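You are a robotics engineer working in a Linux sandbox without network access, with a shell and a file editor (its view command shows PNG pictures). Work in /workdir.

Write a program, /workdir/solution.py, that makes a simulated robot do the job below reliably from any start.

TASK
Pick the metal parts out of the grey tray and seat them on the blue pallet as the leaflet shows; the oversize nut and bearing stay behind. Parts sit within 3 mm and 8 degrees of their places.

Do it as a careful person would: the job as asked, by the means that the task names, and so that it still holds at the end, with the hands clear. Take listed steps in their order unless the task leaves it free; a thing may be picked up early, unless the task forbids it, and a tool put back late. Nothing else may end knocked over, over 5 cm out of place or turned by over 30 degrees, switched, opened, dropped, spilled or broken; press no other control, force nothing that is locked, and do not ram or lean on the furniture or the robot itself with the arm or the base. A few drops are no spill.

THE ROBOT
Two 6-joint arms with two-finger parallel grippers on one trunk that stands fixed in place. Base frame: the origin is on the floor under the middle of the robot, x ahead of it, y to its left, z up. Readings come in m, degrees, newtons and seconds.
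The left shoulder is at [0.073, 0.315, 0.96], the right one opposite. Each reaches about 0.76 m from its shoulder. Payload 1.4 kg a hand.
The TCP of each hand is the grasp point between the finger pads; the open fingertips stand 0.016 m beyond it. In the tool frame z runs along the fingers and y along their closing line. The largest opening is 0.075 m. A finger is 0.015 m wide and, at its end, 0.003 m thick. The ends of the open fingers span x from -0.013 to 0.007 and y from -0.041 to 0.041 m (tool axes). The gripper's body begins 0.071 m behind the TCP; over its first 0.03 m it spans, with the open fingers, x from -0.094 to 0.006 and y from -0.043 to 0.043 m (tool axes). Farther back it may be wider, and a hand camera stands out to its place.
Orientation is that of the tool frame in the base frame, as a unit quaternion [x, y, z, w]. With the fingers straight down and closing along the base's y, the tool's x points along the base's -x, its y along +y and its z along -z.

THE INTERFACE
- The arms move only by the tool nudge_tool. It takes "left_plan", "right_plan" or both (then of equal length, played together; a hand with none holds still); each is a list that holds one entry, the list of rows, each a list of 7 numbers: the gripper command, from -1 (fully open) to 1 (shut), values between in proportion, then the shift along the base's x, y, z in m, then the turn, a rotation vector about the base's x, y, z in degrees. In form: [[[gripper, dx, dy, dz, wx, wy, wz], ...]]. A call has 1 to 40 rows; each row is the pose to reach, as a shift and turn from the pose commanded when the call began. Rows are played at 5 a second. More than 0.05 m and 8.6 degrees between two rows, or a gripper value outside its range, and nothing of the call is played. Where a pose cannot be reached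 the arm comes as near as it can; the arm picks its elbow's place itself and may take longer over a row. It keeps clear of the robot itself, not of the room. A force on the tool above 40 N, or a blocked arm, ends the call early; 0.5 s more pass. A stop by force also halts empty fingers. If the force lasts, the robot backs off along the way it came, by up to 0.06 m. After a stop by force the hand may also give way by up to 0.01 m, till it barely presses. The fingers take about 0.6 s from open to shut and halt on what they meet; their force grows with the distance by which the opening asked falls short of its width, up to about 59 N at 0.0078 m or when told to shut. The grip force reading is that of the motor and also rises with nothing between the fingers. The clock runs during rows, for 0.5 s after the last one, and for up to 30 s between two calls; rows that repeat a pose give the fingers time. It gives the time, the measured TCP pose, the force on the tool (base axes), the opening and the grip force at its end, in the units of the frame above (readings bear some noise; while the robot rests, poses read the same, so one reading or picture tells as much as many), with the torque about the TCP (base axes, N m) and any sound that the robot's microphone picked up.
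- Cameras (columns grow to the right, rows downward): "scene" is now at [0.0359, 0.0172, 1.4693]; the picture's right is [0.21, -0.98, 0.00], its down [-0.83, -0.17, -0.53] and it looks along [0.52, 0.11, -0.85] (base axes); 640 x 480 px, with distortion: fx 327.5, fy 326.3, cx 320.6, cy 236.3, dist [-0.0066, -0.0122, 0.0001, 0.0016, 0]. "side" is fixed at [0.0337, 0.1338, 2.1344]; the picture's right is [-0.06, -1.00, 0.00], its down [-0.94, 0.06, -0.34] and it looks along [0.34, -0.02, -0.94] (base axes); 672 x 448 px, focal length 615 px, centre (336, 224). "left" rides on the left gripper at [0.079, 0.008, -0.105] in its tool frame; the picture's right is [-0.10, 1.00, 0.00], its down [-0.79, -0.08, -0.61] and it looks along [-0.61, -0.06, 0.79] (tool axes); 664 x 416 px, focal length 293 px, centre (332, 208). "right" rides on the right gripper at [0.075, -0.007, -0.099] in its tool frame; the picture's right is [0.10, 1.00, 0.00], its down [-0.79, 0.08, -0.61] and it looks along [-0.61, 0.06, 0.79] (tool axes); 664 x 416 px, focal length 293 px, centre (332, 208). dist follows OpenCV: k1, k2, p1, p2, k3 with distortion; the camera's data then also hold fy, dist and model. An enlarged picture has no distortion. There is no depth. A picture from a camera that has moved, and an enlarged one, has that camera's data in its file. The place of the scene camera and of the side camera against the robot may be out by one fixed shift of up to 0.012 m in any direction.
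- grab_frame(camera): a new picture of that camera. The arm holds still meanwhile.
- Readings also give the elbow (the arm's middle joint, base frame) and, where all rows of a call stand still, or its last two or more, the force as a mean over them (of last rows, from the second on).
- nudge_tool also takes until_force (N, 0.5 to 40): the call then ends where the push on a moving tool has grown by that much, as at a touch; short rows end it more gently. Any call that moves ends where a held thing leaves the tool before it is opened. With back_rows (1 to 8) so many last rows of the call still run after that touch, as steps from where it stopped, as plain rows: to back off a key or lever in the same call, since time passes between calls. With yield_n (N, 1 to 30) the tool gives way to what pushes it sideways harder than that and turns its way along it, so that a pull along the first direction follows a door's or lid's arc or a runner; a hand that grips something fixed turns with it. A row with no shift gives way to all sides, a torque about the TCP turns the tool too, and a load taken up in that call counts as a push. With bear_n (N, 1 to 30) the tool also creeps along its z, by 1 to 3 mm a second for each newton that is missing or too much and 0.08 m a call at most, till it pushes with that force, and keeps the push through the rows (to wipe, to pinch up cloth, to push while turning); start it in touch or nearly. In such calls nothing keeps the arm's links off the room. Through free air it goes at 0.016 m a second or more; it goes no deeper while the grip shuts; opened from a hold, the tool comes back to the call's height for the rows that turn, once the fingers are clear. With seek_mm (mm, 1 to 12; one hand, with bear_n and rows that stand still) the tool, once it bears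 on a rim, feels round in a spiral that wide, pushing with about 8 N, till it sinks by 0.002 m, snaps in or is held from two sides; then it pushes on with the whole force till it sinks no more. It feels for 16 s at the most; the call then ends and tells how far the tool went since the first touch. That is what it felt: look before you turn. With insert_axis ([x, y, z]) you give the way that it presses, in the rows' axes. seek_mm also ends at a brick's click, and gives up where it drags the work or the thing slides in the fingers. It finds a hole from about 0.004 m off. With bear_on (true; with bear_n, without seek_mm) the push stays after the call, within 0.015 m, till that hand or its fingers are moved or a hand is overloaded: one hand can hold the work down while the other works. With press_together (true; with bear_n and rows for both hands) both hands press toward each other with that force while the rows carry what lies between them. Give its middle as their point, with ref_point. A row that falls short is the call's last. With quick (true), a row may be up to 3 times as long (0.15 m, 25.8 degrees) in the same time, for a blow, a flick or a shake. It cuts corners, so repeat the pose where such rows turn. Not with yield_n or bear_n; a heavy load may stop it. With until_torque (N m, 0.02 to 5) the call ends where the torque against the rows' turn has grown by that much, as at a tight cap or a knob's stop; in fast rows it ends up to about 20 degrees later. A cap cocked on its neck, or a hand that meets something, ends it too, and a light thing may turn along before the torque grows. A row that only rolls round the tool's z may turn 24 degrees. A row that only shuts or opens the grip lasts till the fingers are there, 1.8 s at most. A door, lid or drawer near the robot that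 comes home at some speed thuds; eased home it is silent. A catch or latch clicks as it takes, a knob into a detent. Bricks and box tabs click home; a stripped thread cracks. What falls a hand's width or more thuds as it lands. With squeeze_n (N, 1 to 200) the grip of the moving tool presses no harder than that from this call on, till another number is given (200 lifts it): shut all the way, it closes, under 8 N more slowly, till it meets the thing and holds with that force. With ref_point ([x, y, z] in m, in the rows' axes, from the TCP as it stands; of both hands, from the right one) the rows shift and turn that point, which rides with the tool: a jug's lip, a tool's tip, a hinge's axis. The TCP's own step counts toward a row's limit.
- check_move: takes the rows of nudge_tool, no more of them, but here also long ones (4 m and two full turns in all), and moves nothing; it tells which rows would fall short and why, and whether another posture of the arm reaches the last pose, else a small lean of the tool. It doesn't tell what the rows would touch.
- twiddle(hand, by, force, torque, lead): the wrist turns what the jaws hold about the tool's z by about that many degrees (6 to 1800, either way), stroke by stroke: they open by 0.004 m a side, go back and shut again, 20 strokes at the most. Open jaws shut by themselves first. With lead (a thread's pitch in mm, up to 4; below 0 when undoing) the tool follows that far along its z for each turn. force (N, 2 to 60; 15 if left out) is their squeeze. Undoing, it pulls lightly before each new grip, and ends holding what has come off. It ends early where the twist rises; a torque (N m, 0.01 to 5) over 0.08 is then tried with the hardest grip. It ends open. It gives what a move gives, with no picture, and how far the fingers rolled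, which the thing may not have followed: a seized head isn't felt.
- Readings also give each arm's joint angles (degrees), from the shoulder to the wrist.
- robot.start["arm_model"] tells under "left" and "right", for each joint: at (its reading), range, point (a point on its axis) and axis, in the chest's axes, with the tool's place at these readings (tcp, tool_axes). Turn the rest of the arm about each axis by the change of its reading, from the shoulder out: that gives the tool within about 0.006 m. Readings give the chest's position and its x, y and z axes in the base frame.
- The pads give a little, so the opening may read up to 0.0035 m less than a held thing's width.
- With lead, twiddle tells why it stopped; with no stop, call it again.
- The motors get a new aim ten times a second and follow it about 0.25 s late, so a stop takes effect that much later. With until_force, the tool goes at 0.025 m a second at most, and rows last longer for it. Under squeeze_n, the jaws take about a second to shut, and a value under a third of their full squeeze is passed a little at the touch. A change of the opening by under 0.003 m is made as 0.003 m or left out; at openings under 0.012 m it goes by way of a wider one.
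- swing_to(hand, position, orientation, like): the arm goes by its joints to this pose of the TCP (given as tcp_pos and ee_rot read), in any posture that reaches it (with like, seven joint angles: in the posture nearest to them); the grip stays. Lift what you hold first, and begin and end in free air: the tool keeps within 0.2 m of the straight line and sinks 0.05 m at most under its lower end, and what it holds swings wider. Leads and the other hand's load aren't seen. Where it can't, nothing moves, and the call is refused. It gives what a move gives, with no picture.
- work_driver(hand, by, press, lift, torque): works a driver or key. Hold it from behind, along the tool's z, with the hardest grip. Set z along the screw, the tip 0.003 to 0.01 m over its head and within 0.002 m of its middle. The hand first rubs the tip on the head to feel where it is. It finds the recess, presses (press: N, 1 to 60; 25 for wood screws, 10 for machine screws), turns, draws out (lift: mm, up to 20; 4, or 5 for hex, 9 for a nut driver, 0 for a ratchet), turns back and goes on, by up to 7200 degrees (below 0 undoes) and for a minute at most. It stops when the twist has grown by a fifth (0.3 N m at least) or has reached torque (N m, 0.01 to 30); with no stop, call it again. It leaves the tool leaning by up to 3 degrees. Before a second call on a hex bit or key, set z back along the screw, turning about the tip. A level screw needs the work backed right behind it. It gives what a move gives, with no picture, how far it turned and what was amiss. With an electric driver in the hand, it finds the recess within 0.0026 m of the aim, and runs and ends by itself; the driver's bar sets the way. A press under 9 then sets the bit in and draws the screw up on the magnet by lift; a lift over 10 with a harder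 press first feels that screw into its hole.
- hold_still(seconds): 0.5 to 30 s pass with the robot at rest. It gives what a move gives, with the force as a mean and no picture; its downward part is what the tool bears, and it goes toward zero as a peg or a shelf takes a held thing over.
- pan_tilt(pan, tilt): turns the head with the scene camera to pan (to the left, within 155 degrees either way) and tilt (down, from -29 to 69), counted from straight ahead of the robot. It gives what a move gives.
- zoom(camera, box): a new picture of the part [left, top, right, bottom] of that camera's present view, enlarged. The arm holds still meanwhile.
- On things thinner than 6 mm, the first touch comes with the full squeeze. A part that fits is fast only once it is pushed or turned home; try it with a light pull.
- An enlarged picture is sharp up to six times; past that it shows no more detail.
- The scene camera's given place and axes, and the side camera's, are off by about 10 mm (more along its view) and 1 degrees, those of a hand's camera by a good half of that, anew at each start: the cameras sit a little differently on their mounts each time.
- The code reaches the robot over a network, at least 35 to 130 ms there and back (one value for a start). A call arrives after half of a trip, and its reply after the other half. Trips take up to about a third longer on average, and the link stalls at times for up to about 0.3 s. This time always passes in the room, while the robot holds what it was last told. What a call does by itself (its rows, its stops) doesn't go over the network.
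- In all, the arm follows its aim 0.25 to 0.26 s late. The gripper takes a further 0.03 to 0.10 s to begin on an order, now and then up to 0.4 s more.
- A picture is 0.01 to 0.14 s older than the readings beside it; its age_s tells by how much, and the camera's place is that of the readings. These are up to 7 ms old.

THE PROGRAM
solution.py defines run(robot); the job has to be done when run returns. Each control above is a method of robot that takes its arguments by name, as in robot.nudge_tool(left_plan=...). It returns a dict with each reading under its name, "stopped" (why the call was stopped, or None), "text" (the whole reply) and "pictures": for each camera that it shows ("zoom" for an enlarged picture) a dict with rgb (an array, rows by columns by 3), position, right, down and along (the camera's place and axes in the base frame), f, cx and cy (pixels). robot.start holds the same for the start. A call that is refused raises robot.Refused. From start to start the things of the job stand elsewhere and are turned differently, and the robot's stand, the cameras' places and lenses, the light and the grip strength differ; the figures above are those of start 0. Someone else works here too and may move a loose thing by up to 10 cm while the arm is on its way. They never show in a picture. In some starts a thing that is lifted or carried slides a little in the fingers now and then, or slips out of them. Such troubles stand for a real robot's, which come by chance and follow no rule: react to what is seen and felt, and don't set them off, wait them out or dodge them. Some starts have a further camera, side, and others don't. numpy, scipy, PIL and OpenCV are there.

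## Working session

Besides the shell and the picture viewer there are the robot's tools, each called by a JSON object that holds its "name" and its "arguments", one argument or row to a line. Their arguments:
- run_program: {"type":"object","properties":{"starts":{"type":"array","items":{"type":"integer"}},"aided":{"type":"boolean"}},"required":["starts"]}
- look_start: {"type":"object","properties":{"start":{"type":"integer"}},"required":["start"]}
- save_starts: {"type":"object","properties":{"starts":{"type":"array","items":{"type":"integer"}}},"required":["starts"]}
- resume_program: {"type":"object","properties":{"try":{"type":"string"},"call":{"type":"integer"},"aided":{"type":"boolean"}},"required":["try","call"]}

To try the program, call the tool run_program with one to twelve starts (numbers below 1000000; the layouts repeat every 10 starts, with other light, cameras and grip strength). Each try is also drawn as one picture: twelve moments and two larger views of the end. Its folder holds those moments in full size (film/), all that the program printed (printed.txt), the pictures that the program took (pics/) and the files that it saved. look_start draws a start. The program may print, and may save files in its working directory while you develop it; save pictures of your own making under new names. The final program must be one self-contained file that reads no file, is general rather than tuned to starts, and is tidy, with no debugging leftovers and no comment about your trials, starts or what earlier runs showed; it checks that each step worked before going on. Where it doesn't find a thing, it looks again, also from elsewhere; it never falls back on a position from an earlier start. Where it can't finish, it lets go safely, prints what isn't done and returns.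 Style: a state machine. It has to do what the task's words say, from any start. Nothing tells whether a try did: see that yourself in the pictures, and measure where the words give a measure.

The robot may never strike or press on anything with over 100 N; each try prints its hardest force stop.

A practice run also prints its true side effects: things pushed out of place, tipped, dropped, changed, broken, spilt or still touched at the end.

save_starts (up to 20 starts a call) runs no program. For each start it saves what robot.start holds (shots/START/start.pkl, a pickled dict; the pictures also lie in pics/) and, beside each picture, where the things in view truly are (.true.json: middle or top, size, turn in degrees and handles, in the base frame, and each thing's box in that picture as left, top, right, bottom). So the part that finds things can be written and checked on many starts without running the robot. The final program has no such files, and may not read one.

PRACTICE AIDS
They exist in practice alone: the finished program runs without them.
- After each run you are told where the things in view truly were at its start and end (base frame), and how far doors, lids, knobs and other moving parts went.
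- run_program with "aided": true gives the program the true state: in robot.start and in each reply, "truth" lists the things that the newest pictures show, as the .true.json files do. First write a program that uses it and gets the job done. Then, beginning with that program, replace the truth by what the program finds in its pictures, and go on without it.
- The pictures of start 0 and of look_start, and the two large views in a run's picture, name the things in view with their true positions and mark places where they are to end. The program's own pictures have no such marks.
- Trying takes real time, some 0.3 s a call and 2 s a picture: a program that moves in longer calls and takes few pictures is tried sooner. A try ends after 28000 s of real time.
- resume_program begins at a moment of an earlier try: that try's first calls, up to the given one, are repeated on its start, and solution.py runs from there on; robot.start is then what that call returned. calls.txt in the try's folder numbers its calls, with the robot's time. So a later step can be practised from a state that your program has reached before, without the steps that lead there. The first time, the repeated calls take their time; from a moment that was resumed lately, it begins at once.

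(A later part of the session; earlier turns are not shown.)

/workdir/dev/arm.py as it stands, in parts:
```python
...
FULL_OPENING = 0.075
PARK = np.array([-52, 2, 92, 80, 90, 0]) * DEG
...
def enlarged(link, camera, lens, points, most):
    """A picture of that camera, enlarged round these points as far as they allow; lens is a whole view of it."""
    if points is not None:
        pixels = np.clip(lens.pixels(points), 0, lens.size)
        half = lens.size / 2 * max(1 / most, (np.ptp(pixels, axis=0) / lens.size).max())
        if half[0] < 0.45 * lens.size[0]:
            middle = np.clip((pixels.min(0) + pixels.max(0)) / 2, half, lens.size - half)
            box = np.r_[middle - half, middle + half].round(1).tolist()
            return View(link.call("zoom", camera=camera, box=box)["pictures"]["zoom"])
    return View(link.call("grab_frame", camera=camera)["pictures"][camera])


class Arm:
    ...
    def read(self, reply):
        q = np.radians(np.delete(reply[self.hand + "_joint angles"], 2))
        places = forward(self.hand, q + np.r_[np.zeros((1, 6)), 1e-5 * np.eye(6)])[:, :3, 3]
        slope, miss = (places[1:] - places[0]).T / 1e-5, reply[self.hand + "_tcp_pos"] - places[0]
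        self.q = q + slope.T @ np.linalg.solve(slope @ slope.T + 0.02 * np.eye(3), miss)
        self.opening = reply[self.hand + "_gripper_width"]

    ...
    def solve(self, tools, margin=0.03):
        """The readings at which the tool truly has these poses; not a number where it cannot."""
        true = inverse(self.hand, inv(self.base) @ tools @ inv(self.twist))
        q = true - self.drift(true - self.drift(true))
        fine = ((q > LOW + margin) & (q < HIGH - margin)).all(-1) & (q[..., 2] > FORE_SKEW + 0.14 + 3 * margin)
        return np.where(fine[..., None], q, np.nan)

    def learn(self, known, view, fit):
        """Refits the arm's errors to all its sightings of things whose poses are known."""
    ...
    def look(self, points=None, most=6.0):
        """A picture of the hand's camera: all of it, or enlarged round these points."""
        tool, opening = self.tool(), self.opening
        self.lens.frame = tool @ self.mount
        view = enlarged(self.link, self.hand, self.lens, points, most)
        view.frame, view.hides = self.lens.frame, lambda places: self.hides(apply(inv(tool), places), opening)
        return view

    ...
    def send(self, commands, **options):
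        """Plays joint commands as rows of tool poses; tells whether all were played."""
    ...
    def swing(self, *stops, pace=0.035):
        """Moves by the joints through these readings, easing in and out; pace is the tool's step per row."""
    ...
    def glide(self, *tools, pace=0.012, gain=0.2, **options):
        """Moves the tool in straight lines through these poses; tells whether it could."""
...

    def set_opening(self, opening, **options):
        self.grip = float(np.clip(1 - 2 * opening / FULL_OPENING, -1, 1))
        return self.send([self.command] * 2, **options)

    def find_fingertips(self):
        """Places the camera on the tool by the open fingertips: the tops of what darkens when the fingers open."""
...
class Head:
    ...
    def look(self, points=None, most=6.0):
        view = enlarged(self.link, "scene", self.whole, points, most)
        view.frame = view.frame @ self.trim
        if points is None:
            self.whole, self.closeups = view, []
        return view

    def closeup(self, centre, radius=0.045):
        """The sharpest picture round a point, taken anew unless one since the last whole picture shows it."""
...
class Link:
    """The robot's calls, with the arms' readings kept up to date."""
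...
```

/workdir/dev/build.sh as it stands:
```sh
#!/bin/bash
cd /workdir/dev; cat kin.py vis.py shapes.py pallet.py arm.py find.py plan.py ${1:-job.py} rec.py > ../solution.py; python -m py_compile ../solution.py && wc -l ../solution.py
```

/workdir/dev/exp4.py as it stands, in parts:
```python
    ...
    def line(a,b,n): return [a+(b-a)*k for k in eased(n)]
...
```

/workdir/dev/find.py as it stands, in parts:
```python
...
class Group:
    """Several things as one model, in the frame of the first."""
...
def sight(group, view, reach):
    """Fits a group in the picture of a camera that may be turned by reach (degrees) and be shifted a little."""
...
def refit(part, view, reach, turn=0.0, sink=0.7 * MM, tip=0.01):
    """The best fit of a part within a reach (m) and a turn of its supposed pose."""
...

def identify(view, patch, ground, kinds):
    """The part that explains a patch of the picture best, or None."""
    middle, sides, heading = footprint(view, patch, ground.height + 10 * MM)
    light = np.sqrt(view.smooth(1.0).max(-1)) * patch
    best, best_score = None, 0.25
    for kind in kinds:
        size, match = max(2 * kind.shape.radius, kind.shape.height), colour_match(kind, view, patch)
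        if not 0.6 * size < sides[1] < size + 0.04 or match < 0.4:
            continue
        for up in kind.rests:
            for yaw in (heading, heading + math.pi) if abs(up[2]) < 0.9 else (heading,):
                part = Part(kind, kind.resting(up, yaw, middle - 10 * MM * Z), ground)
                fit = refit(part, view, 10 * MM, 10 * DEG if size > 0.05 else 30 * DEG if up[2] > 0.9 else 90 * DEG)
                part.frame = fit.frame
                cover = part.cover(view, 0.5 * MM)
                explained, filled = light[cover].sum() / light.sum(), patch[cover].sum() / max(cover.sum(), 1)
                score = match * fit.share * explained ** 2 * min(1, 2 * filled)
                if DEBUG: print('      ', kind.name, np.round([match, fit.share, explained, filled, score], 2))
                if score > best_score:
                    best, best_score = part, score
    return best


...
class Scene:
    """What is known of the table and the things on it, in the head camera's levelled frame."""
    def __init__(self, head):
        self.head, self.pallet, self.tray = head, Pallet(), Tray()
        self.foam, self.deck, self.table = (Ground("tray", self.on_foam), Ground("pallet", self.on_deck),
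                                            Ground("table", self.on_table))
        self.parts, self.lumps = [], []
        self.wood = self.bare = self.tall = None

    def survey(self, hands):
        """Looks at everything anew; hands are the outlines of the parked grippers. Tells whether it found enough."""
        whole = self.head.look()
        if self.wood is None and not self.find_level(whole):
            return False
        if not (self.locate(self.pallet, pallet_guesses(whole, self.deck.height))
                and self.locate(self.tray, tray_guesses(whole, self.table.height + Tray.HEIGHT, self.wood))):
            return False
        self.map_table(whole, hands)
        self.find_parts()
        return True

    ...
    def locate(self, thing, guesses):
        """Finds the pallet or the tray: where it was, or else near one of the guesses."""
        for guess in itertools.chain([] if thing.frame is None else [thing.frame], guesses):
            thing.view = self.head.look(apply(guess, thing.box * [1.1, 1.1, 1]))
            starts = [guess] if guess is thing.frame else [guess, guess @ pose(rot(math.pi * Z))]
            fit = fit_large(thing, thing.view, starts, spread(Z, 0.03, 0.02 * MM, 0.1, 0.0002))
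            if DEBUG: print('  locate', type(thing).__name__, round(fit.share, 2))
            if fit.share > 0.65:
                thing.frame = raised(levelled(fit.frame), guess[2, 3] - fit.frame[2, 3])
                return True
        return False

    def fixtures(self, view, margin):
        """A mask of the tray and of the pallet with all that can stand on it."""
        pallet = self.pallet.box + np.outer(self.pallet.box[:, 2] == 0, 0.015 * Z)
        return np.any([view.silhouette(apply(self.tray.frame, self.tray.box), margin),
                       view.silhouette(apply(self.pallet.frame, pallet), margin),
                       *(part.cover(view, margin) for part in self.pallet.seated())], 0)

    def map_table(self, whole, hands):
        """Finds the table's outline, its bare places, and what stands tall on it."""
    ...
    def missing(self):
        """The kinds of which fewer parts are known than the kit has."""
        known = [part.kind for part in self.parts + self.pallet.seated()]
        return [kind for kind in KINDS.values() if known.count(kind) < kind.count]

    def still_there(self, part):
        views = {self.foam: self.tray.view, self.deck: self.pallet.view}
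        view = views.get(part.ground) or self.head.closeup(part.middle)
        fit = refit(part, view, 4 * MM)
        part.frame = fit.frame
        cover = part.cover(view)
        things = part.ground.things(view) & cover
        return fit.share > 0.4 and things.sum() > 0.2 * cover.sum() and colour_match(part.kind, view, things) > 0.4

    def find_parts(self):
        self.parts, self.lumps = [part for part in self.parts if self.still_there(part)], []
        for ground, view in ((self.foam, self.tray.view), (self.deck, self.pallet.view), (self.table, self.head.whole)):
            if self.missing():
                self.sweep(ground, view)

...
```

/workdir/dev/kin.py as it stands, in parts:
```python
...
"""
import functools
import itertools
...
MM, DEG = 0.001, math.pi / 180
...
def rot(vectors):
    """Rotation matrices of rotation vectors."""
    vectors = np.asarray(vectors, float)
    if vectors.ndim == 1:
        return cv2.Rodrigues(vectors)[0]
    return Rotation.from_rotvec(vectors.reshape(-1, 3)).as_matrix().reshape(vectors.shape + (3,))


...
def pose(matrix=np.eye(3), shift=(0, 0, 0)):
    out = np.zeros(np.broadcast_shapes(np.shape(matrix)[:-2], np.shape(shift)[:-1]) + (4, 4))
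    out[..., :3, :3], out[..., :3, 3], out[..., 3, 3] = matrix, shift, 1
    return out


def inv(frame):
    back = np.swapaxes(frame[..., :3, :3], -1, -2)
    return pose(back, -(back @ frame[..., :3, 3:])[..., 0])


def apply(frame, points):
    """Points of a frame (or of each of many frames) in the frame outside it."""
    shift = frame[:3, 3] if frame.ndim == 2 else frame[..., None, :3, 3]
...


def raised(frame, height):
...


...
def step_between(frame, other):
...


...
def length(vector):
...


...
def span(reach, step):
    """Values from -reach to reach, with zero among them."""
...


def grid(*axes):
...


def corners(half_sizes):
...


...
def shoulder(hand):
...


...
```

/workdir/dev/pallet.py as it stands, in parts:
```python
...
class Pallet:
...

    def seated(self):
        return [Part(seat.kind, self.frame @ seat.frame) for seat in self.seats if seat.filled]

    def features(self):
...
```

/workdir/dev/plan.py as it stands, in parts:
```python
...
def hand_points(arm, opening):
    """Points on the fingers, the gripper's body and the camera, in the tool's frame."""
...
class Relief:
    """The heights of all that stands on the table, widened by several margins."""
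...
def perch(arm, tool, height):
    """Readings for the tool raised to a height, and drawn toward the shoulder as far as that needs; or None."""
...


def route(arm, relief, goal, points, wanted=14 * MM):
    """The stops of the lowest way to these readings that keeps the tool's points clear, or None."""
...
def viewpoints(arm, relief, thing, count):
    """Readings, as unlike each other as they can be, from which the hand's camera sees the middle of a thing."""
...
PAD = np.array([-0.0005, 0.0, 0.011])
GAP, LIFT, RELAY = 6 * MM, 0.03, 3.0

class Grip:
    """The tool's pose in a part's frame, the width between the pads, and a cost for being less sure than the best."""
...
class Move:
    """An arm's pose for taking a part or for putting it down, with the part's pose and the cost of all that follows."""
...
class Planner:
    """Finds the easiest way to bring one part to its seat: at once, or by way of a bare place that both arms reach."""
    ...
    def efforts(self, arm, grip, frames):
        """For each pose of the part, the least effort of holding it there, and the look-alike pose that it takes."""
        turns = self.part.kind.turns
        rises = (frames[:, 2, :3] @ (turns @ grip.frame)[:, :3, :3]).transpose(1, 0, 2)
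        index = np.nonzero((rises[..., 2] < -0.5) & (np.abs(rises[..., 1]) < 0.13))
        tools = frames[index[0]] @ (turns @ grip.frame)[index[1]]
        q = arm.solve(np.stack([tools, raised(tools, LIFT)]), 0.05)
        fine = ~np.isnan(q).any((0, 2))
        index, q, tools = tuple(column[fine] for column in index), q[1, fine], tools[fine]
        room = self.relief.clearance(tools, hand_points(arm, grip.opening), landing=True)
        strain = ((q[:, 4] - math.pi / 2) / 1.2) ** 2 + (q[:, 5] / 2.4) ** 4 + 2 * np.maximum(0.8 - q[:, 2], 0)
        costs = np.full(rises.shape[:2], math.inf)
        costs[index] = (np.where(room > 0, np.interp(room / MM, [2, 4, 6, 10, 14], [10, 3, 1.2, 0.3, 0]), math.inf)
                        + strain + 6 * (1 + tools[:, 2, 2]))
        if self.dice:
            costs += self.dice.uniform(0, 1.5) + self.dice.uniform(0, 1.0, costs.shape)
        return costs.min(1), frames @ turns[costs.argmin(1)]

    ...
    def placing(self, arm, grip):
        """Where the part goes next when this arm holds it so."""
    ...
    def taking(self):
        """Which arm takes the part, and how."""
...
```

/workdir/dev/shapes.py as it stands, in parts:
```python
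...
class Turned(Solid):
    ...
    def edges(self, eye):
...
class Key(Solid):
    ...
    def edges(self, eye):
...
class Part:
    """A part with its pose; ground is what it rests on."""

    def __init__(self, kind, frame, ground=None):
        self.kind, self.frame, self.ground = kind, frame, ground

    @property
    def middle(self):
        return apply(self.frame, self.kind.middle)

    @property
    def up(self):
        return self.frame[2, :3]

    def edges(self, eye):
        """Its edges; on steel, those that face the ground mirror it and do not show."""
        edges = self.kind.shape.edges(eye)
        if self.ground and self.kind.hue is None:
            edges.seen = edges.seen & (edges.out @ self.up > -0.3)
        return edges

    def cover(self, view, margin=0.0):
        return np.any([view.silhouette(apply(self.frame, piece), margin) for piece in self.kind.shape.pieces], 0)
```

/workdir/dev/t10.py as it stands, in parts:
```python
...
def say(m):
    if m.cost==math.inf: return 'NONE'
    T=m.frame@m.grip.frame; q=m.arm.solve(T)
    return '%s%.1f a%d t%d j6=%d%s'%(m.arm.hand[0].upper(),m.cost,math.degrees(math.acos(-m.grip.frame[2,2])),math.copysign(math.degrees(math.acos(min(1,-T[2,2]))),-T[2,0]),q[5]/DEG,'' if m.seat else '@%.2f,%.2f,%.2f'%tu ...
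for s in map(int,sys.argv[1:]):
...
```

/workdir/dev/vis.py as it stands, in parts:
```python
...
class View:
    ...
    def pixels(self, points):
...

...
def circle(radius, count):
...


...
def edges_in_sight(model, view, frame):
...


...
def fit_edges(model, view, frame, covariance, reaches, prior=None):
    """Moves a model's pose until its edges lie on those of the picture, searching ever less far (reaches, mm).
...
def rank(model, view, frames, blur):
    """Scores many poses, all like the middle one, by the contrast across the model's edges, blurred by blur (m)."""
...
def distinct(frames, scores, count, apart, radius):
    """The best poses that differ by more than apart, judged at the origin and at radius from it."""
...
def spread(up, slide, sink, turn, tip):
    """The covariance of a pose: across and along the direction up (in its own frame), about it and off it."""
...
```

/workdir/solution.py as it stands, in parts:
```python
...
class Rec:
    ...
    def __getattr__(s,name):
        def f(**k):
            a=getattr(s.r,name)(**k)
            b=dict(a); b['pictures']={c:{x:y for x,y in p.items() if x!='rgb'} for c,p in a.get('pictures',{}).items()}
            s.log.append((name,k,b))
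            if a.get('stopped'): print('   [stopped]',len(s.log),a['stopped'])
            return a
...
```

```bash
cd /workdir/dev; export OMP_NUM_THREADS=1; python - <<'EOF'
s=open('plan.py').read()
s=s.replace("q = arm.solve(np.stack([tools, raised(tools, LIFT)]), 0.05)","q = np.stack([arm.solve(tools, 0.04), arm.solve(raised(tools, LIFT), 0.015)])")
s=s.replace("GAP, LIFT, RELAY = 6 * MM, 0.03, 3.0","GAP, LIFT, RELAY = 6 * MM, 0.026, 3.0")
s=s.replace("2 * np.maximum(0.8 - q[:, 2], 0)","3 * np.maximum(0.8 - q[:, 2], 0)")
open('plan.py','w').write(s)
s=open('shapes.py').read()
s=s.replace('''    """A part with its pose; ground is what it rests on."""

    def __init__(self, kind, frame, ground=None):
        self.kind, self.frame, self.ground = kind, frame, ground
''','''    """A part with its pose; ground is what it lies loose on, sunk how deep it stands in a pocket."""

    def __init__(self, kind, frame, ground=None, sunk=0.0):
        self.kind, self.frame, self.ground, self.sunk = kind, frame, ground, sunk
''')
s=s.replace('''        if self.ground and self.kind.hue is None:''','''        if self.sunk:
            edges.seen = edges.seen & (edges.points[:, 2] > self.sunk)
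        if self.ground and self.kind.hue is None:''')
open('shapes.py','w').write(s)
s=open('pallet.py').read()
s=s.replace('''    def seated(self):
        return [Part(seat.kind, self.frame @ seat.frame) for seat in self.seats if seat.filled]
''','''    def part_in(self, seat):
        return Part(seat.kind, self.frame @ seat.frame, sunk=-seat.frame[2, 3])

    def seated(self):
        return [self.part_in(seat) for seat in self.seats if seat.filled]
''')
open('pallet.py','w').write(s)
s=open('find.py').read()
s=s.replace('''        self.map_table(whole, hands)
        self.find_parts()
''','''        for seat in self.pallet.seats:
            seat.filled = seat.filled and (self.sits(seat, self.pallet.view) or self.sits(seat))
        self.map_table(whole, hands)
        self.find_parts()
''')
s=s.replace('''    def fixtures(self''','''    def sits(self, seat, view=None):
        """Whether a picture, or else a close-up, shows the seat's part in its place."""
        part = self.pallet.part_in(seat)
        view = view or self.head.closeup(part.middle)
        fit = fit_edges(part, view, part.frame, spread(Z, 2 * MM, 1 * MM, 0.1, 0.1), [2.5, 1.5, 1])
        top = apply(fit.frame, 2 * part.kind.middle) - apply(part.frame, 2 * part.kind.middle)
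        turn = length(step_between(part.frame, fit.frame)[3:])
        if DEBUG: note('sits', seat.kind.name, view, part, fit, top * 1e3, turn / DEG)
        return fit.share > 0.45 and length(top) < 2.5 * MM and turn < 5 * DEG

    def fixtures(self''')
s=s.replace("fit = refit(part, view, 4 * MM)","fit = refit(part, view, 8 * MM, 10 * DEG)")
s=s.replace("if DEBUG: print('      ', kind.name, np.round([match, fit.share, explained, filled, score], 2))","if DEBUG: note('identify', kind.name, view, part, fit, np.array([match, explained, filled, score]))")
s=s.replace("if DEBUG: print('  locate', type(thing).__name__, round(fit.share, 2))","if DEBUG: note('locate', type(thing).__name__, thing.view, thing, fit)")
s=s.replace('''        return fit.share > 0.4 and things.sum()''','''        if DEBUG: note('still', part.kind.name, view, part, fit, things.sum() / cover.sum())
        return fit.share > 0.4 and things.sum()''')
open('find.py','w').write(s)
EOF
cat > job.py <<'EOF'

# ---------------------------------------------------------------- the job

class Job:
    """The state machine: each state is a method that returns the next one, or None at the end."""

    def __init__(self, robot):
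        self.link = Link(robot)
        self.arms, self.head, self.scene = self.link.arms, self.link.head, Scene(self.link.head)
        self.relief = self.planner = self.move = self.held = None
        self.tries = collections.Counter()
        self.dice = np.random.default_rng(0)

    def run(self):
        state = self.prepare
        while state:
            if DEBUG: log(state.__name__)
            state = state()

    # ---- states

    def prepare(self):
        """Finds each hand's camera on its hand, and gets the arms out of the head camera's way."""
        for arm in self.arms:
            for turn in (-25, -10, -40):
                arm.swing(np.array([turn, -5, 88, 55, 90, 0]) * DEG)
                if arm.find_fingertips():
                    break
            arm.swing(PARK)
        self.head.turn(0, 55)
        return self.survey

    def survey(self):
        for arm in self.arms:
            self.park(arm)
        if not self.scene.survey([apply(arm.tool(), hand_points(arm, arm.opening)) for arm in self.arms], self.held):
            return self.finish
        self.relief = Relief(self.scene)
        if not self.arms[0].sightings:
            return self.calibrate
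        return self.deliver if self.held else self.choose

    def calibrate(self):
        """Shows each arm the nearer of tray and pallet from several postures, to learn the arm's errors."""
        groups = [Group([self.scene.tray, *self.scene.parts]), Group([self.scene.pallet])]
        for arm in self.arms:
            group = min(groups, key=lambda group: length(group.frame[:3, 3] - shoulder(arm.hand)))
            for q in viewpoints(arm, self.relief, group, 7):
                if self.travel(arm, q, 44 * MM):
                    view = arm.look(apply(group.frame, corners([0.18, 0.18, 0.01])))
                    fit = sight(group, view, 9 if len(arm.sightings) < 2 else 4)
                    if fit.share > 0.6:
                        arm.learn(group.frame, view, fit)
            self.park(arm)
        return self.survey

    def choose(self):
        """Takes the leaflet's first open step, and the easiest part for it."""
        seat = next((seat for seat in self.scene.pallet.seats if not seat.filled and self.tries[seat] < 6), None)
        if seat is None:
            return self.finish
        self.tries[seat] += 1
        parts = [part for part in self.scene.parts if part.kind is seat.kind]
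        parts = [part for part in parts if part.ground is not self.scene.foam or part.handled] or parts
        planners = [Planner(self.arms, self.scene, part, seat, self.tries[seat] > 3 and self.dice) for part in parts]
        self.move, self.planner = min(((planner.taking(), planner) for planner in planners),
                                      key=lambda pair: pair[0].cost, default=(Move(), None))
        if DEBUG: log(seat.kind.name, say(self.move))
        return self.take if self.move.cost < math.inf else self.survey

    def take(self):
        """Looks at the part from above, closes the fingers on it and lifts it."""
        arm, grip, part = self.move.arm, self.move.grip, self.planner.part
        part.frame = self.move.frame
        arm.aim_opening(grip.opening)
        if not self.hover(arm, part.frame @ grip.frame, 0.06):
            return self.survey
        view = arm.look(part.middle + corners([0.035] * 3))
        fit = refit(part, view, 12 * MM, 10 * DEG, sink=1.2 * MM)
        if DEBUG: note('take', part.kind.name, view, part, fit, (fit.frame - part.frame)[:3, 3] * 1e3)
        if fit.share < 0.4:
            return self.survey
        tool = fit.frame @ grip.frame
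        if not arm.glide(raised(tool, LIFT), tool):
            return self.back_off
        arm.set_opening(0)
        if DEBUG: log('grip', round(arm.opening * 1e3, 1), 'off', step_between(tool, arm.tool())[:3] * 1e3)
        if not self.grips_well(arm, grip):
            return self.back_off
        shift = step_between(tool, arm.tool())[:3] * [1, 0, 1]
        self.scene.parts.remove(part)
        self.held, self.move.grip = Part(part.kind, part.frame), Grip(grip.frame @ pose(shift=shift), grip.width)
        arm.glide(raised(arm.tool(), LIFT))
        return self.deliver

    def deliver(self):
        """Carries the part to over its seat or a bare place, and measures how it sits in the fingers."""
        arm, grip = self.move.arm, self.move.grip
        if self.grips_well(arm, grip):
            move = self.planner.placing(arm, grip)
            if DEBUG: log(say(move))
            if move.cost < math.inf and self.hover(arm, move.frame @ grip.frame, 0.055 if move.seat else 0.035):
                self.move = move
        if not self.grips_well(arm, grip):
            self.held = None
            return self.survey
        self.measure_grip()
        return self.insert if self.move.seat else self.set_down

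    def set_down(self):
        arm, grip, frame = self.move.arm, self.move.grip, self.move.frame
        tool = frame @ grip.frame
        arm.glide(raised(tool, LIFT), raised(tool, 4 * MM))
        arm.glide(raised(tool, -1.5 * MM), gain=0)
        if DEBUG: log('down', (arm.tool() - tool)[:3, 3] * 1e3)
        ground = min((self.scene.foam, self.scene.table), key=lambda ground: abs(ground.height - frame[2, 3]))
        self.scene.parts.append(Part(self.held.kind, frame, ground))
        self.scene.parts[-1].handled = True
        return self.back_off

    def insert(self):
        """Lines the part up with its seat as the hand's camera sees both, and lowers it in."""
        arm, seat, pallet = self.move.arm, self.move.seat, self.scene.pallet
        place = inv(pallet.frame) @ self.move.frame
        seen = self.sight_pallet(pallet.frame, 3)
        if seen is None:
            return self.survey
        arm.glide(raised(seen @ place @ self.move.grip.frame, seat.entry + 5 * MM))
        self.measure_grip()
        seen = self.sight_pallet(seen, 0)
        if seen is None:
            return self.survey
        goal = seen @ place @ self.move.grip.frame
        for _ in range(4):
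            miss = (seen @ place - arm.tool() @ inv(self.move.grip.frame))[:3, 3] * [1, 1, 0]
            if DEBUG: log('miss', miss[:2] * 1e3)
            if length(miss) < 0.8 * MM:
                break
            arm.glide(raised(goal, seat.entry + 12 * MM), raised(goal, seat.entry + 3 * MM), gain=0.7)
        arm.glide(raised(goal, -2 * MM), pace=0.005, gain=0)
        short = (arm.tool() - goal)[2, 3]
        if DEBUG: log('in', (arm.tool() - goal)[:3, 3] * 1e3)
        if short > 2.5 * MM:
            arm.glide(*(pose(shift=shift - 5 * MM * Z) @ goal for shift in [*circle(3 * MM, 6)[0], 0 * Z]), gain=0)
            if DEBUG: log('wiggled', (arm.tool() - goal)[:3, 3] * 1e3)
        seat.filled = True
        return self.back_off

    def back_off(self):
        """Lets go and lifts the fingers clear."""
        arm = self.move.arm
        arm.set_opening(self.move.grip.opening)
        self.held = None
        arm.glide(raised(arm.tool(), LIFT))
        self.relief = Relief(self.scene)
        return self.survey

    def finish(self):
        left = [seat.kind.name for seat in self.scene.pallet.seats if not seat.filled]
        print("Not seated: " + ", ".join(left) if left else "All twelve parts are seated.")

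    # ---- steps that states share

    @staticmethod
    def grips_well(arm, grip):
        return -4 * MM < arm.opening - grip.width < 2.5 * MM

    def travel(self, arm, goal, wanted=14 * MM, relief=None):
        points = hand_points(arm, max(arm.opening, arm.aimed_opening()))
        if self.held and arm is self.move.arm:
            points = np.vstack([points, apply(inv(self.move.grip.frame), self.held.kind.shape.hull[::2])])
        stops = route(arm, relief or self.relief, goal, points, wanted)
        if DEBUG and stops is None: log('NO ROUTE')
        return stops is not None and arm.swing(*stops)

    def hover(self, arm, tool, height):
        goal = perch(arm, tool, tool[2, 3] + height)
        return goal is not None and self.travel(arm, goal, relief=self.planner.relief)

    def park(self, arm):
        if np.abs(arm.q - PARK).max() > 3 * DEG:
            self.travel(arm, PARK, 24 * MM)

    def sight_pallet(self, supposed, reach):
        """The pallet's pose as the working hand's camera sees it, or None."""
        arm, pallet = self.move.arm, self.scene.pallet
        view = arm.look()
        fingers, hull = view.hides, self.held.cover(view, 2 * MM)
        view.hides = lambda points: fingers(points) | hull[tuple(np.clip(view.pixels(points), 0, view.size - 1).astype(int).T[::-1])]
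        group = Group([pallet, *pallet.seated()])
        group.frame = supposed
        fit = sight(group, view, reach) if reach else fit_edges(group, view, supposed, spread(Z, 3 * MM, 3 * MM, 0.02, 0.01), [3, 2, 1.2, 0.8])
        if DEBUG: note('pallet', '', view, group, fit, step_between(supposed, fit.frame) * np.repeat([1e3, 1 / DEG], 3))
        return fit.frame if fit.share > 0.55 else None

    def measure_grip(self):
        """Finds the held part in the hand's camera; between the pads it can only have slid, or turned about their line."""
        arm, grip, part = self.move.arm, self.move.grip, self.held
        tool = arm.tool()
        view = arm.look(apply(tool @ inv(grip.frame), part.kind.middle) + corners([part.kind.shape.radius + 0.012] * 2 + [part.kind.shape.height / 2 + 0.01]))
        slides = grid(span(6 * MM, 1.5 * MM), [0], span(6 * MM, 1.5 * MM))
        starts = []
        for turn in span(12 * DEG, 6 * DEG):
            starts.append(tool @ pose(rot(turn * Y), PAD + slides) @ pose(shift=-PAD) @ inv(grip.frame))
        scores = np.concatenate([rank(part, view, frames, 0.8 * MM) for frames in starts])
        lever = np.zeros((6, 6))
        pad = grip.frame @ pose(shift=PAD)
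        lever[:3, :3] = lever[3:, 3:] = pad[:3, :3]
        lever[:3, 3:] = np.cross(np.eye(3), pad[:3, 3]) @ pad[:3, :3]
        covariance = lever @ np.diag(np.square([2 * MM, 0.5 * MM, 2 * MM, 0.01, 0.04, 0.015])) @ lever.T
        prior = tool @ inv(grip.frame)
        fits = [fit_edges(part, view, start, covariance, [2, 1.2, 0.8, 0.6], prior)
                for start in [prior, *distinct(np.concatenate(starts), scores, 2, 3 * MM, 0.02)]]
        fit = max(fits, key=lambda fit: fit.share * (1.1 if fit is fits[0] else 1))
        if DEBUG: note('held', part.kind.name, view, part, fit, step_between(tool @ pose(shift=PAD), fit.frame @ pad) * np.repeat([1e3, 1 / DEG], 3))
        if fit.share > 0.35:
            self.move.grip = Grip(inv(fit.frame) @ tool, grip.width)
        part.frame = tool @ inv(self.move.grip.frame)


def run(robot):
    Job(robot).run()
EOF
python - <<'EOF'
s=open('/workdir/dev/arm.py').read()
s=s.replace('''    def set_opening(self, opening, **options):
        self.grip = float(np.clip(1 - 2 * opening / FULL_OPENING, -1, 1))
        return self.send([self.command] * 2, **options)
''','''    def aim_opening(self, opening):
        """Sets the opening that the next rows ask for."""
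        self.grip = float(np.clip(1 - 2 * opening / FULL_OPENING, -1, 1))

    def aimed_opening(self):
        return (1 - self.grip) / 2 * FULL_OPENING

    def set_opening(self, opening, **options):
        self.aim_opening(opening)
        return self.send([self.command] * 2, **options)
''')
open('/workdir/dev/arm.py','w').write(s)
s=open('/workdir/dev/find.py').read()
s=s.replace("def survey(self, hands):","def survey(self, hands, held=None):").replace("        whole = self.head.look()\n        if self.wood","        whole, self.held = self.head.look(), held\n        if self.wood")
s=s.replace("self.parts + self.pallet.seated()]\n","self.parts + self.pallet.seated() + [self.held] if part]\n").replace("self.wood = self.bare = self.tall = None","self.wood = self.outline = self.bare = self.tall = self.held = None")
open('/workdir/dev/find.py','w').write(s)
s=open('/workdir/dev/shapes.py').read()
s=s.replace("self.kind, self.frame, self.ground, self.sunk = kind, frame, ground, sunk\n","self.kind, self.frame, self.ground, self.sunk = kind, frame, ground, sunk\n        self.handled = False\n")
open('/workdir/dev/shapes.py','w').write(s)
s=open('/workdir/dev/kin.py').read()
s=s.replace("import functools","import collections\nimport functools")
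open('/workdir/dev/kin.py','w').write(s)
EOF
cat > rec.py <<'EOF'

import pickle as _pk, time as _time, traceback as _tb, os as _os
np.set_printoptions(precision=1,suppress=True,linewidth=170)
DEBUG=True
_L=[]
def log(*a): _L.append('%d '%len(REC.log)+' '.join(str(x) for x in a))
def say(m):
    if m.cost==math.inf: return 'NONE'
    T=m.frame@m.grip.frame; q=m.arm.solve(T); G=m.grip.frame
    return '%s%.1f a%d t%d j6=%.0f w%d %s'%(m.arm.hand[0].upper(),m.cost,math.degrees(math.copysign(math.acos(min(1,-G[2,2])),-G[2,0])),math.copysign(math.degrees(math.acos(min(1,-T[2,2]))),-T[2,0]),q[5]/DEG,m.grip.width*1e3,'seat' if m.seat else '@%.2f,%.2f,%.2f'%tuple(m.frame[:3,3]))
def note(what,name,view,model,fit,*more):
    if what in('still','sits','locate','identify'):
        REC.notes.append((len(REC.log),what,name,fit.share,more))
        if what=='identify' or fit.share>{'still':.55,'sits':.6,'locate':.8}[what] and (what!='sits' or (length(more[0])<1.5 and more[1]<3)): return
    log(' ',what,name,'%.2f'%fit.share,*[np.round(m,1) if np.ndim(m) else round(float(m),2) for m in more])
    im=(view.rgb[:,:,::-1]*255).astype('u1').copy(); E=edges_in_sight(model,view,fit.frame); U=view.pixels(apply(fit.frame,E.points)[E.seen])
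    for u in U:
        if abs(u).max()<5000: cv2.circle(im,tuple(int(x) for x in u*8),6,(0,0,255),-1,cv2.LINE_AA,3)
    if what in('still','sits') and len(U): im=cv2.resize(cv2.getRectSubPix(im,(200,150),tuple(map(float,U.mean(0)))),None,fx=2,fy=2)
    cv2.imwrite('n%04d_%s_%s.jpg'%(len(REC.log),what,name.replace(' ','')),im)
class Rec:
    def __init__(s,r):
        s.r=r; s.start=r.start; s.Refused=r.Refused; s.log=[]; s.t0=_time.time(); s.notes=[]
    def __getattr__(s,name):
        def f(**k):
            a=getattr(s.r,name)(**k)
            b=dict(a); b['pictures']={c:{x:y for x,y in p.items() if x!='rgb'} for c,p in a.get('pictures',{}).items()}
            s.log.append((name,k,b))
            if a.get('stopped'): log('[stopped]',a['stopped'])
            if 'sound' in a or 'thud' in a.get('text',''): log('[sound]',a.get('sound'),[l for l in a['text'].split('\n') if 'thud' in l])
            if len(s.log)>LIMIT: raise SystemExit
            return a
        return f
    def save(s):
        _pk.dump(dict(start=s.start,log=s.log,notes=s.notes),open('rec.pkl','wb')); open('log.txt','w').write('\n'.join(_L)+'\n')
_run=run
LIMIT=1500
def run(robot):
    global REC
    REC=Rec(robot)
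    try: _run(REC)
    except SystemExit: print('LIMIT')
    finally:
        REC.save(); print('real',round(_time.time()-REC.t0),'cpu',round(_time.process_time()))
EOF
sed -i 's/LIMIT=1500/LIMIT=200/' rec.py; ./build.sh
```

```text
1794 ../solution.py
```

{"name": "run_program", "arguments": {
  "starts": [0],
  "aided": true
}}

```text
start 0: the program ran to its end; ended at 420 s after 201 calls; force stops 0; side effects: none; picture: runs/015_start0/film.png
truly, at the start (base frame, m): kit pallet middle [0.513, -0.117, 0.761], turned -43.0 degrees; cap screw middle [0.521, 0.417, 0.812], turned 16.0 degrees; cap screw middle [0.548, 0.193, 0.812], turned -7.0 degrees; bronze bush middle [0.594, 0.44, 0.817], turned -82.0 degrees; bronze bush middle [0.543, 0.267, 0.817], turned -82.0 degrees; shaft collar middle [0.627, 0.182, 0.811], turned 118.0 degrees; shaft collar middle [0.469, 0.294, 0.811], turned -7.0 degrees; toothed pulley middle [0.527, 0.338, 0.817], turned -82.0 degrees; ball bearing middle [0.454, 0.358, 0.811], turned -82.0 degrees; steel nut middle [0.615, 0.312, 0.811], turned -68.0 degrees; steel nut middle [0.439, 0.421, 0.811], turned -41.0 degrees; parallel key middle [0.597, 0.37, 0.81], turned -20.0 degrees; parallel key middle [0.481, 0.17, 0.81], turned 22.0 degrees; oversize nut middle [0.462, 0.234, 0.813], turned -62.0 degrees; grey picking tray middle [0.53, 0.302, 0.799], turned 8.0 degrees
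truly, at the end (base frame, m): kit pallet middle [0.513, -0.117, 0.761], turned -43.0 degrees; cap screw middle [0.366, 0.02, 0.748], turned -129.0 degrees; cap screw middle [0.548, 0.193, 0.812], turned -7.0 degrees; bronze bush middle [0.342, -0.172, 0.752], turned -166.0 degrees; bronze bush middle [0.571, -0.098, 0.777], turned 133.0 degrees; shaft collar middle [0.627, 0.182, 0.811], turned 118.0 degrees; shaft collar middle [0.469, 0.294, 0.811], turned -7.0 degrees; toothed pulley middle [0.527, 0.338, 0.817], turned -82.0 degrees; ball bearing middle [0.454, 0.358, 0.811], turned -82.0 degrees; steel nut middle [0.615, 0.312, 0.811], turned -68.0 degrees; steel nut middle [0.439, 0.421, 0.811], turned -41.0 degrees; parallel key middle [0.597, 0.37, 0.81], turned -20.0 degrees; parallel key middle [0.481, 0.17, 0.81], turned 22.0 degrees; oversize nut middle [0.462, 0.234, 0.813], turned -62.0 degrees; grey picking tray middle [0.53, 0.302, 0.799], turned 8.0 degrees
LIMIT
real 282 cpu 62
```

```bash
cd /workdir; ls; ls dev; ls runs | tail -20; ls runs/015_start0 | head -80; cat runs/015_start0/log.txt | head -200
```

```text
__pycache__
dev
pics
runs
shots
solution.py
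start0
arm.py
base.py
build.sh
cal2.py
cal3.py
devlib.py
exp1.py
exp2.py
exp3.py
exp4.py
exp5.py
find.py
job.py
kin.py
kin0.py
kincal.py
load.py
mont.py
old
old2
palcal.pkl
palcal.py
pallet.py
partcal.py
plan.py
rec.py
shapes.py
t1.py
t10.py
t11.py
t2.py
t3.py
t4.py
t5.py
t6.py
t7.py
t8.py
t9.py
t_kin.py
vis.py
008_start2
008_start5
009_start2
009_start7
010_start2
011_start2
012_start2
012_start7
013_start0
014_start10
014_start11
014_start12
014_start13
014_start14
014_start15
014_start16
014_start17
014_start18
014_start19
015_start0
calls.txt
film
film.png
log.txt
n0016_locate_Pallet.jpg
n0059_locate_Pallet.jpg
n0062_take_screw.jpg
n0065_locate_Pallet.jpg
n0068_take_screw.jpg
n0071_locate_Pallet.jpg
n0074_take_screw.jpg
n0077_locate_Pallet.jpg
n0080_take_screw.jpg
n0083_locate_Pallet.jpg
n0086_take_screw.jpg
n0089_locate_Pallet.jpg
n0092_take_screw.jpg
n0095_locate_Pallet.jpg
n0098_take_screw.jpg
n0101_locate_Pallet.jpg
n0104_take_screw.jpg
n0107_locate_Pallet.jpg
n0110_take_screw.jpg
n0113_locate_Pallet.jpg
n0116_take_screw.jpg
n0121_held_screw.jpg
n0128_locate_Pallet.jpg
n0130_still_screw.jpg
n0133_take_screw.jpg
n0137_locate_Pallet.jpg
n0139_still_screw.jpg
n0142_take_screw.jpg
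n0146_locate_Pallet.jpg
n0148_still_screw.jpg
n0150_take_bush.jpg
n0155_held_bush.jpg
n0162_locate_Pallet.jpg
n0164_still_screw.jpg
n0166_take_bush.jpg
n0171_held_bush.jpg
n0172_pallet_.jpg
n0174_held_bush.jpg
n0175_pallet_.jpg
n0181_locate_Pallet.jpg
n0183_still_screw.jpg
n0185_take_bush.jpg
n0190_held_bush.jpg
n0197_locate_Pallet.jpg
n0199_still_screw.jpg
pics
printed.txt
rec.pkl
solution.py
0 prepare
13 survey
16   locate Pallet 0.78
23 calibrate
57 survey
59   locate Pallet 0.78
60 choose
60 screw L6.8 a90 t3 j6=-60 w18 @0.49,0.44,0.83
60 take
62   take screw 0.30 [6.5 2.2 0.3]
62 survey
65   locate Pallet 0.79
66 choose
66 screw L6.8 a90 t3 j6=-62 w18 @0.50,0.44,0.83
66 take
68   take screw 0.30 [ 5.8  1.6 -0.3]
68 survey
71   locate Pallet 0.78
72 choose
72 screw L6.8 a90 t3 j6=-62 w18 @0.50,0.44,0.83
72 take
74   take screw 0.33 [ 6.   0.8 -0.6]
74 survey
77   locate Pallet 0.78
78 choose
78 screw L9.4 a-78 t8 j6=112 w18 @0.50,0.44,0.83
78 take
80   take screw 0.38 [1.1 1.3 0.3]
80 survey
83   locate Pallet 0.78
84 choose
84 screw L10.3 a-78 t8 j6=113 w18 @0.50,0.44,0.83
84 take
86   take screw 0.28 [-0.9 -0.3  0.1]
86 survey
89   locate Pallet 0.78
90 choose
90 screw L9.5 a-90 t-4 j6=-101 w18 @0.53,0.17,0.83
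90 take
92   take screw 0.37 [ 0.6 -2.8 -0.1]
92 survey
95   locate Pallet 0.79
96 choose
96 screw L6.6 a90 t3 j6=-61 w18 @0.50,0.44,0.83
96 take
98   take screw 0.34 [ 6.   1.2 -0.4]
98 survey
101   locate Pallet 0.78
102 choose
102 screw L6.6 a90 t2 j6=-62 w18 @0.50,0.44,0.83
102 take
104   take screw 0.33 [ 7.   2.5 -0.2]
104 survey
107   locate Pallet 0.78
108 choose
108 screw L6.6 a90 t2 j6=-61 w18 @0.50,0.44,0.83
108 take
110   take screw 0.34 [ 5.8  1.2 -0.5]
110 survey
113   locate Pallet 0.79
114 choose
114 screw L10.9 a-78 t9 j6=113 w18 @0.50,0.44,0.83
114 take
116   take screw 0.41 [ 1.6  2.1 -0.2]
118 grip 16.7 off [-0.8 -2.  -1.2]
119 deliver
119 L9.3 a-78 t8 j6=21 w18 @0.39,0.01,0.77
121   held screw 0.86 [-2.8 -0.2 -0.9 -0.1  1.4 -0.8]
121 set_down
123 down [-0.4  0.1  0.1]
123 back_off
125 survey
128   locate Pallet 0.78
130   still screw 0.41 0.79
130 choose
130 screw R4.6 a54 t-31 j6=-96 w18 @0.39,0.01,0.77
130 take
133   take screw 0.27 [-2.4 -3.5 -0.2]
133 survey
137   locate Pallet 0.78
139   still screw 0.40 0.79
139 choose
139 screw R5.9 a50 t-36 j6=-88 w18 @0.39,0.00,0.77
139 take
142   take screw 0.25 [-0.6  2.2 -0.6]
142 survey
146   locate Pallet 0.78
148   still screw 0.47 0.75
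148 choose
148 bush L3.9 a0 t1 j6=68 w22 @0.54,0.27,0.82
148 take
150   take bush 0.86 [-2.2 -0.8 -0.2]
152 grip 20.5 off [ 1.1 -0.1  1.6]
153 deliver
153 L3.9 a0 t0 j6=2 w22 @0.34,-0.03,0.76
155   held bush 0.70 [-0.2 -0.3 -0.  -0.4  1.3  0. ]
155 set_down
157 down [-0.  -1.1 -0.1]
157 back_off
159 survey
162   locate Pallet 0.78
164   still screw 0.37 0.8
164 choose
164 bush R0.9 a21 t22 j6=8 w22 @0.34,-0.03,0.76
164 take
166   take bush 0.48 [0.1 1.6 0.7]
168 grip 20.8 off [ 0.   0.8 -0.6]
169 deliver
169 R0.4 a21 t21 j6=3 w22 seat
171   held bush 0.78 [ 0.5  0.2 -1.6  0.   0.3 -0. ]
171 insert
172   pallet  0.82 [ 1.1  0.1  2.  -0.4  0.2 -0.2]
174   held bush 0.83 [ 0.  -0.  -0.  -0.   0.1  0. ]
175   pallet  0.84 [ 0.3 -0.2  0.1 -0.1 -0.1 -0. ]
175 miss [0.2 0.4]
176 in [-0.6  2.3  0.5]
176 back_off
178 survey
181   locate Pallet 0.79
183   still screw 0.35 0.73
183 choose
183 bush L5.7 a21 t22 j6=4 w22 @0.59,0.44,0.82
183 take
185   take bush 0.76 [ 1.8 -0.6  0.4]
187 grip 20.2 off [-1.6 -1.9 -1.2]
188 deliver
188 L5.3 a21 t21 j6=-2 w22 @0.34,-0.18,0.76
190   held bush 0.69 [-0.2 -0.3  0.2 -0.2  0.5  0.1]
190 set_down
192 down [-0.7 -1.1  0.8]
192 back_off
194 survey
197   locate Pallet 0.78
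199   still screw 0.33 0.73
200 choose
200 bush R1.8 a32 t32 j6=0 w22 @0.34,-0.17,0.76
200 take
```

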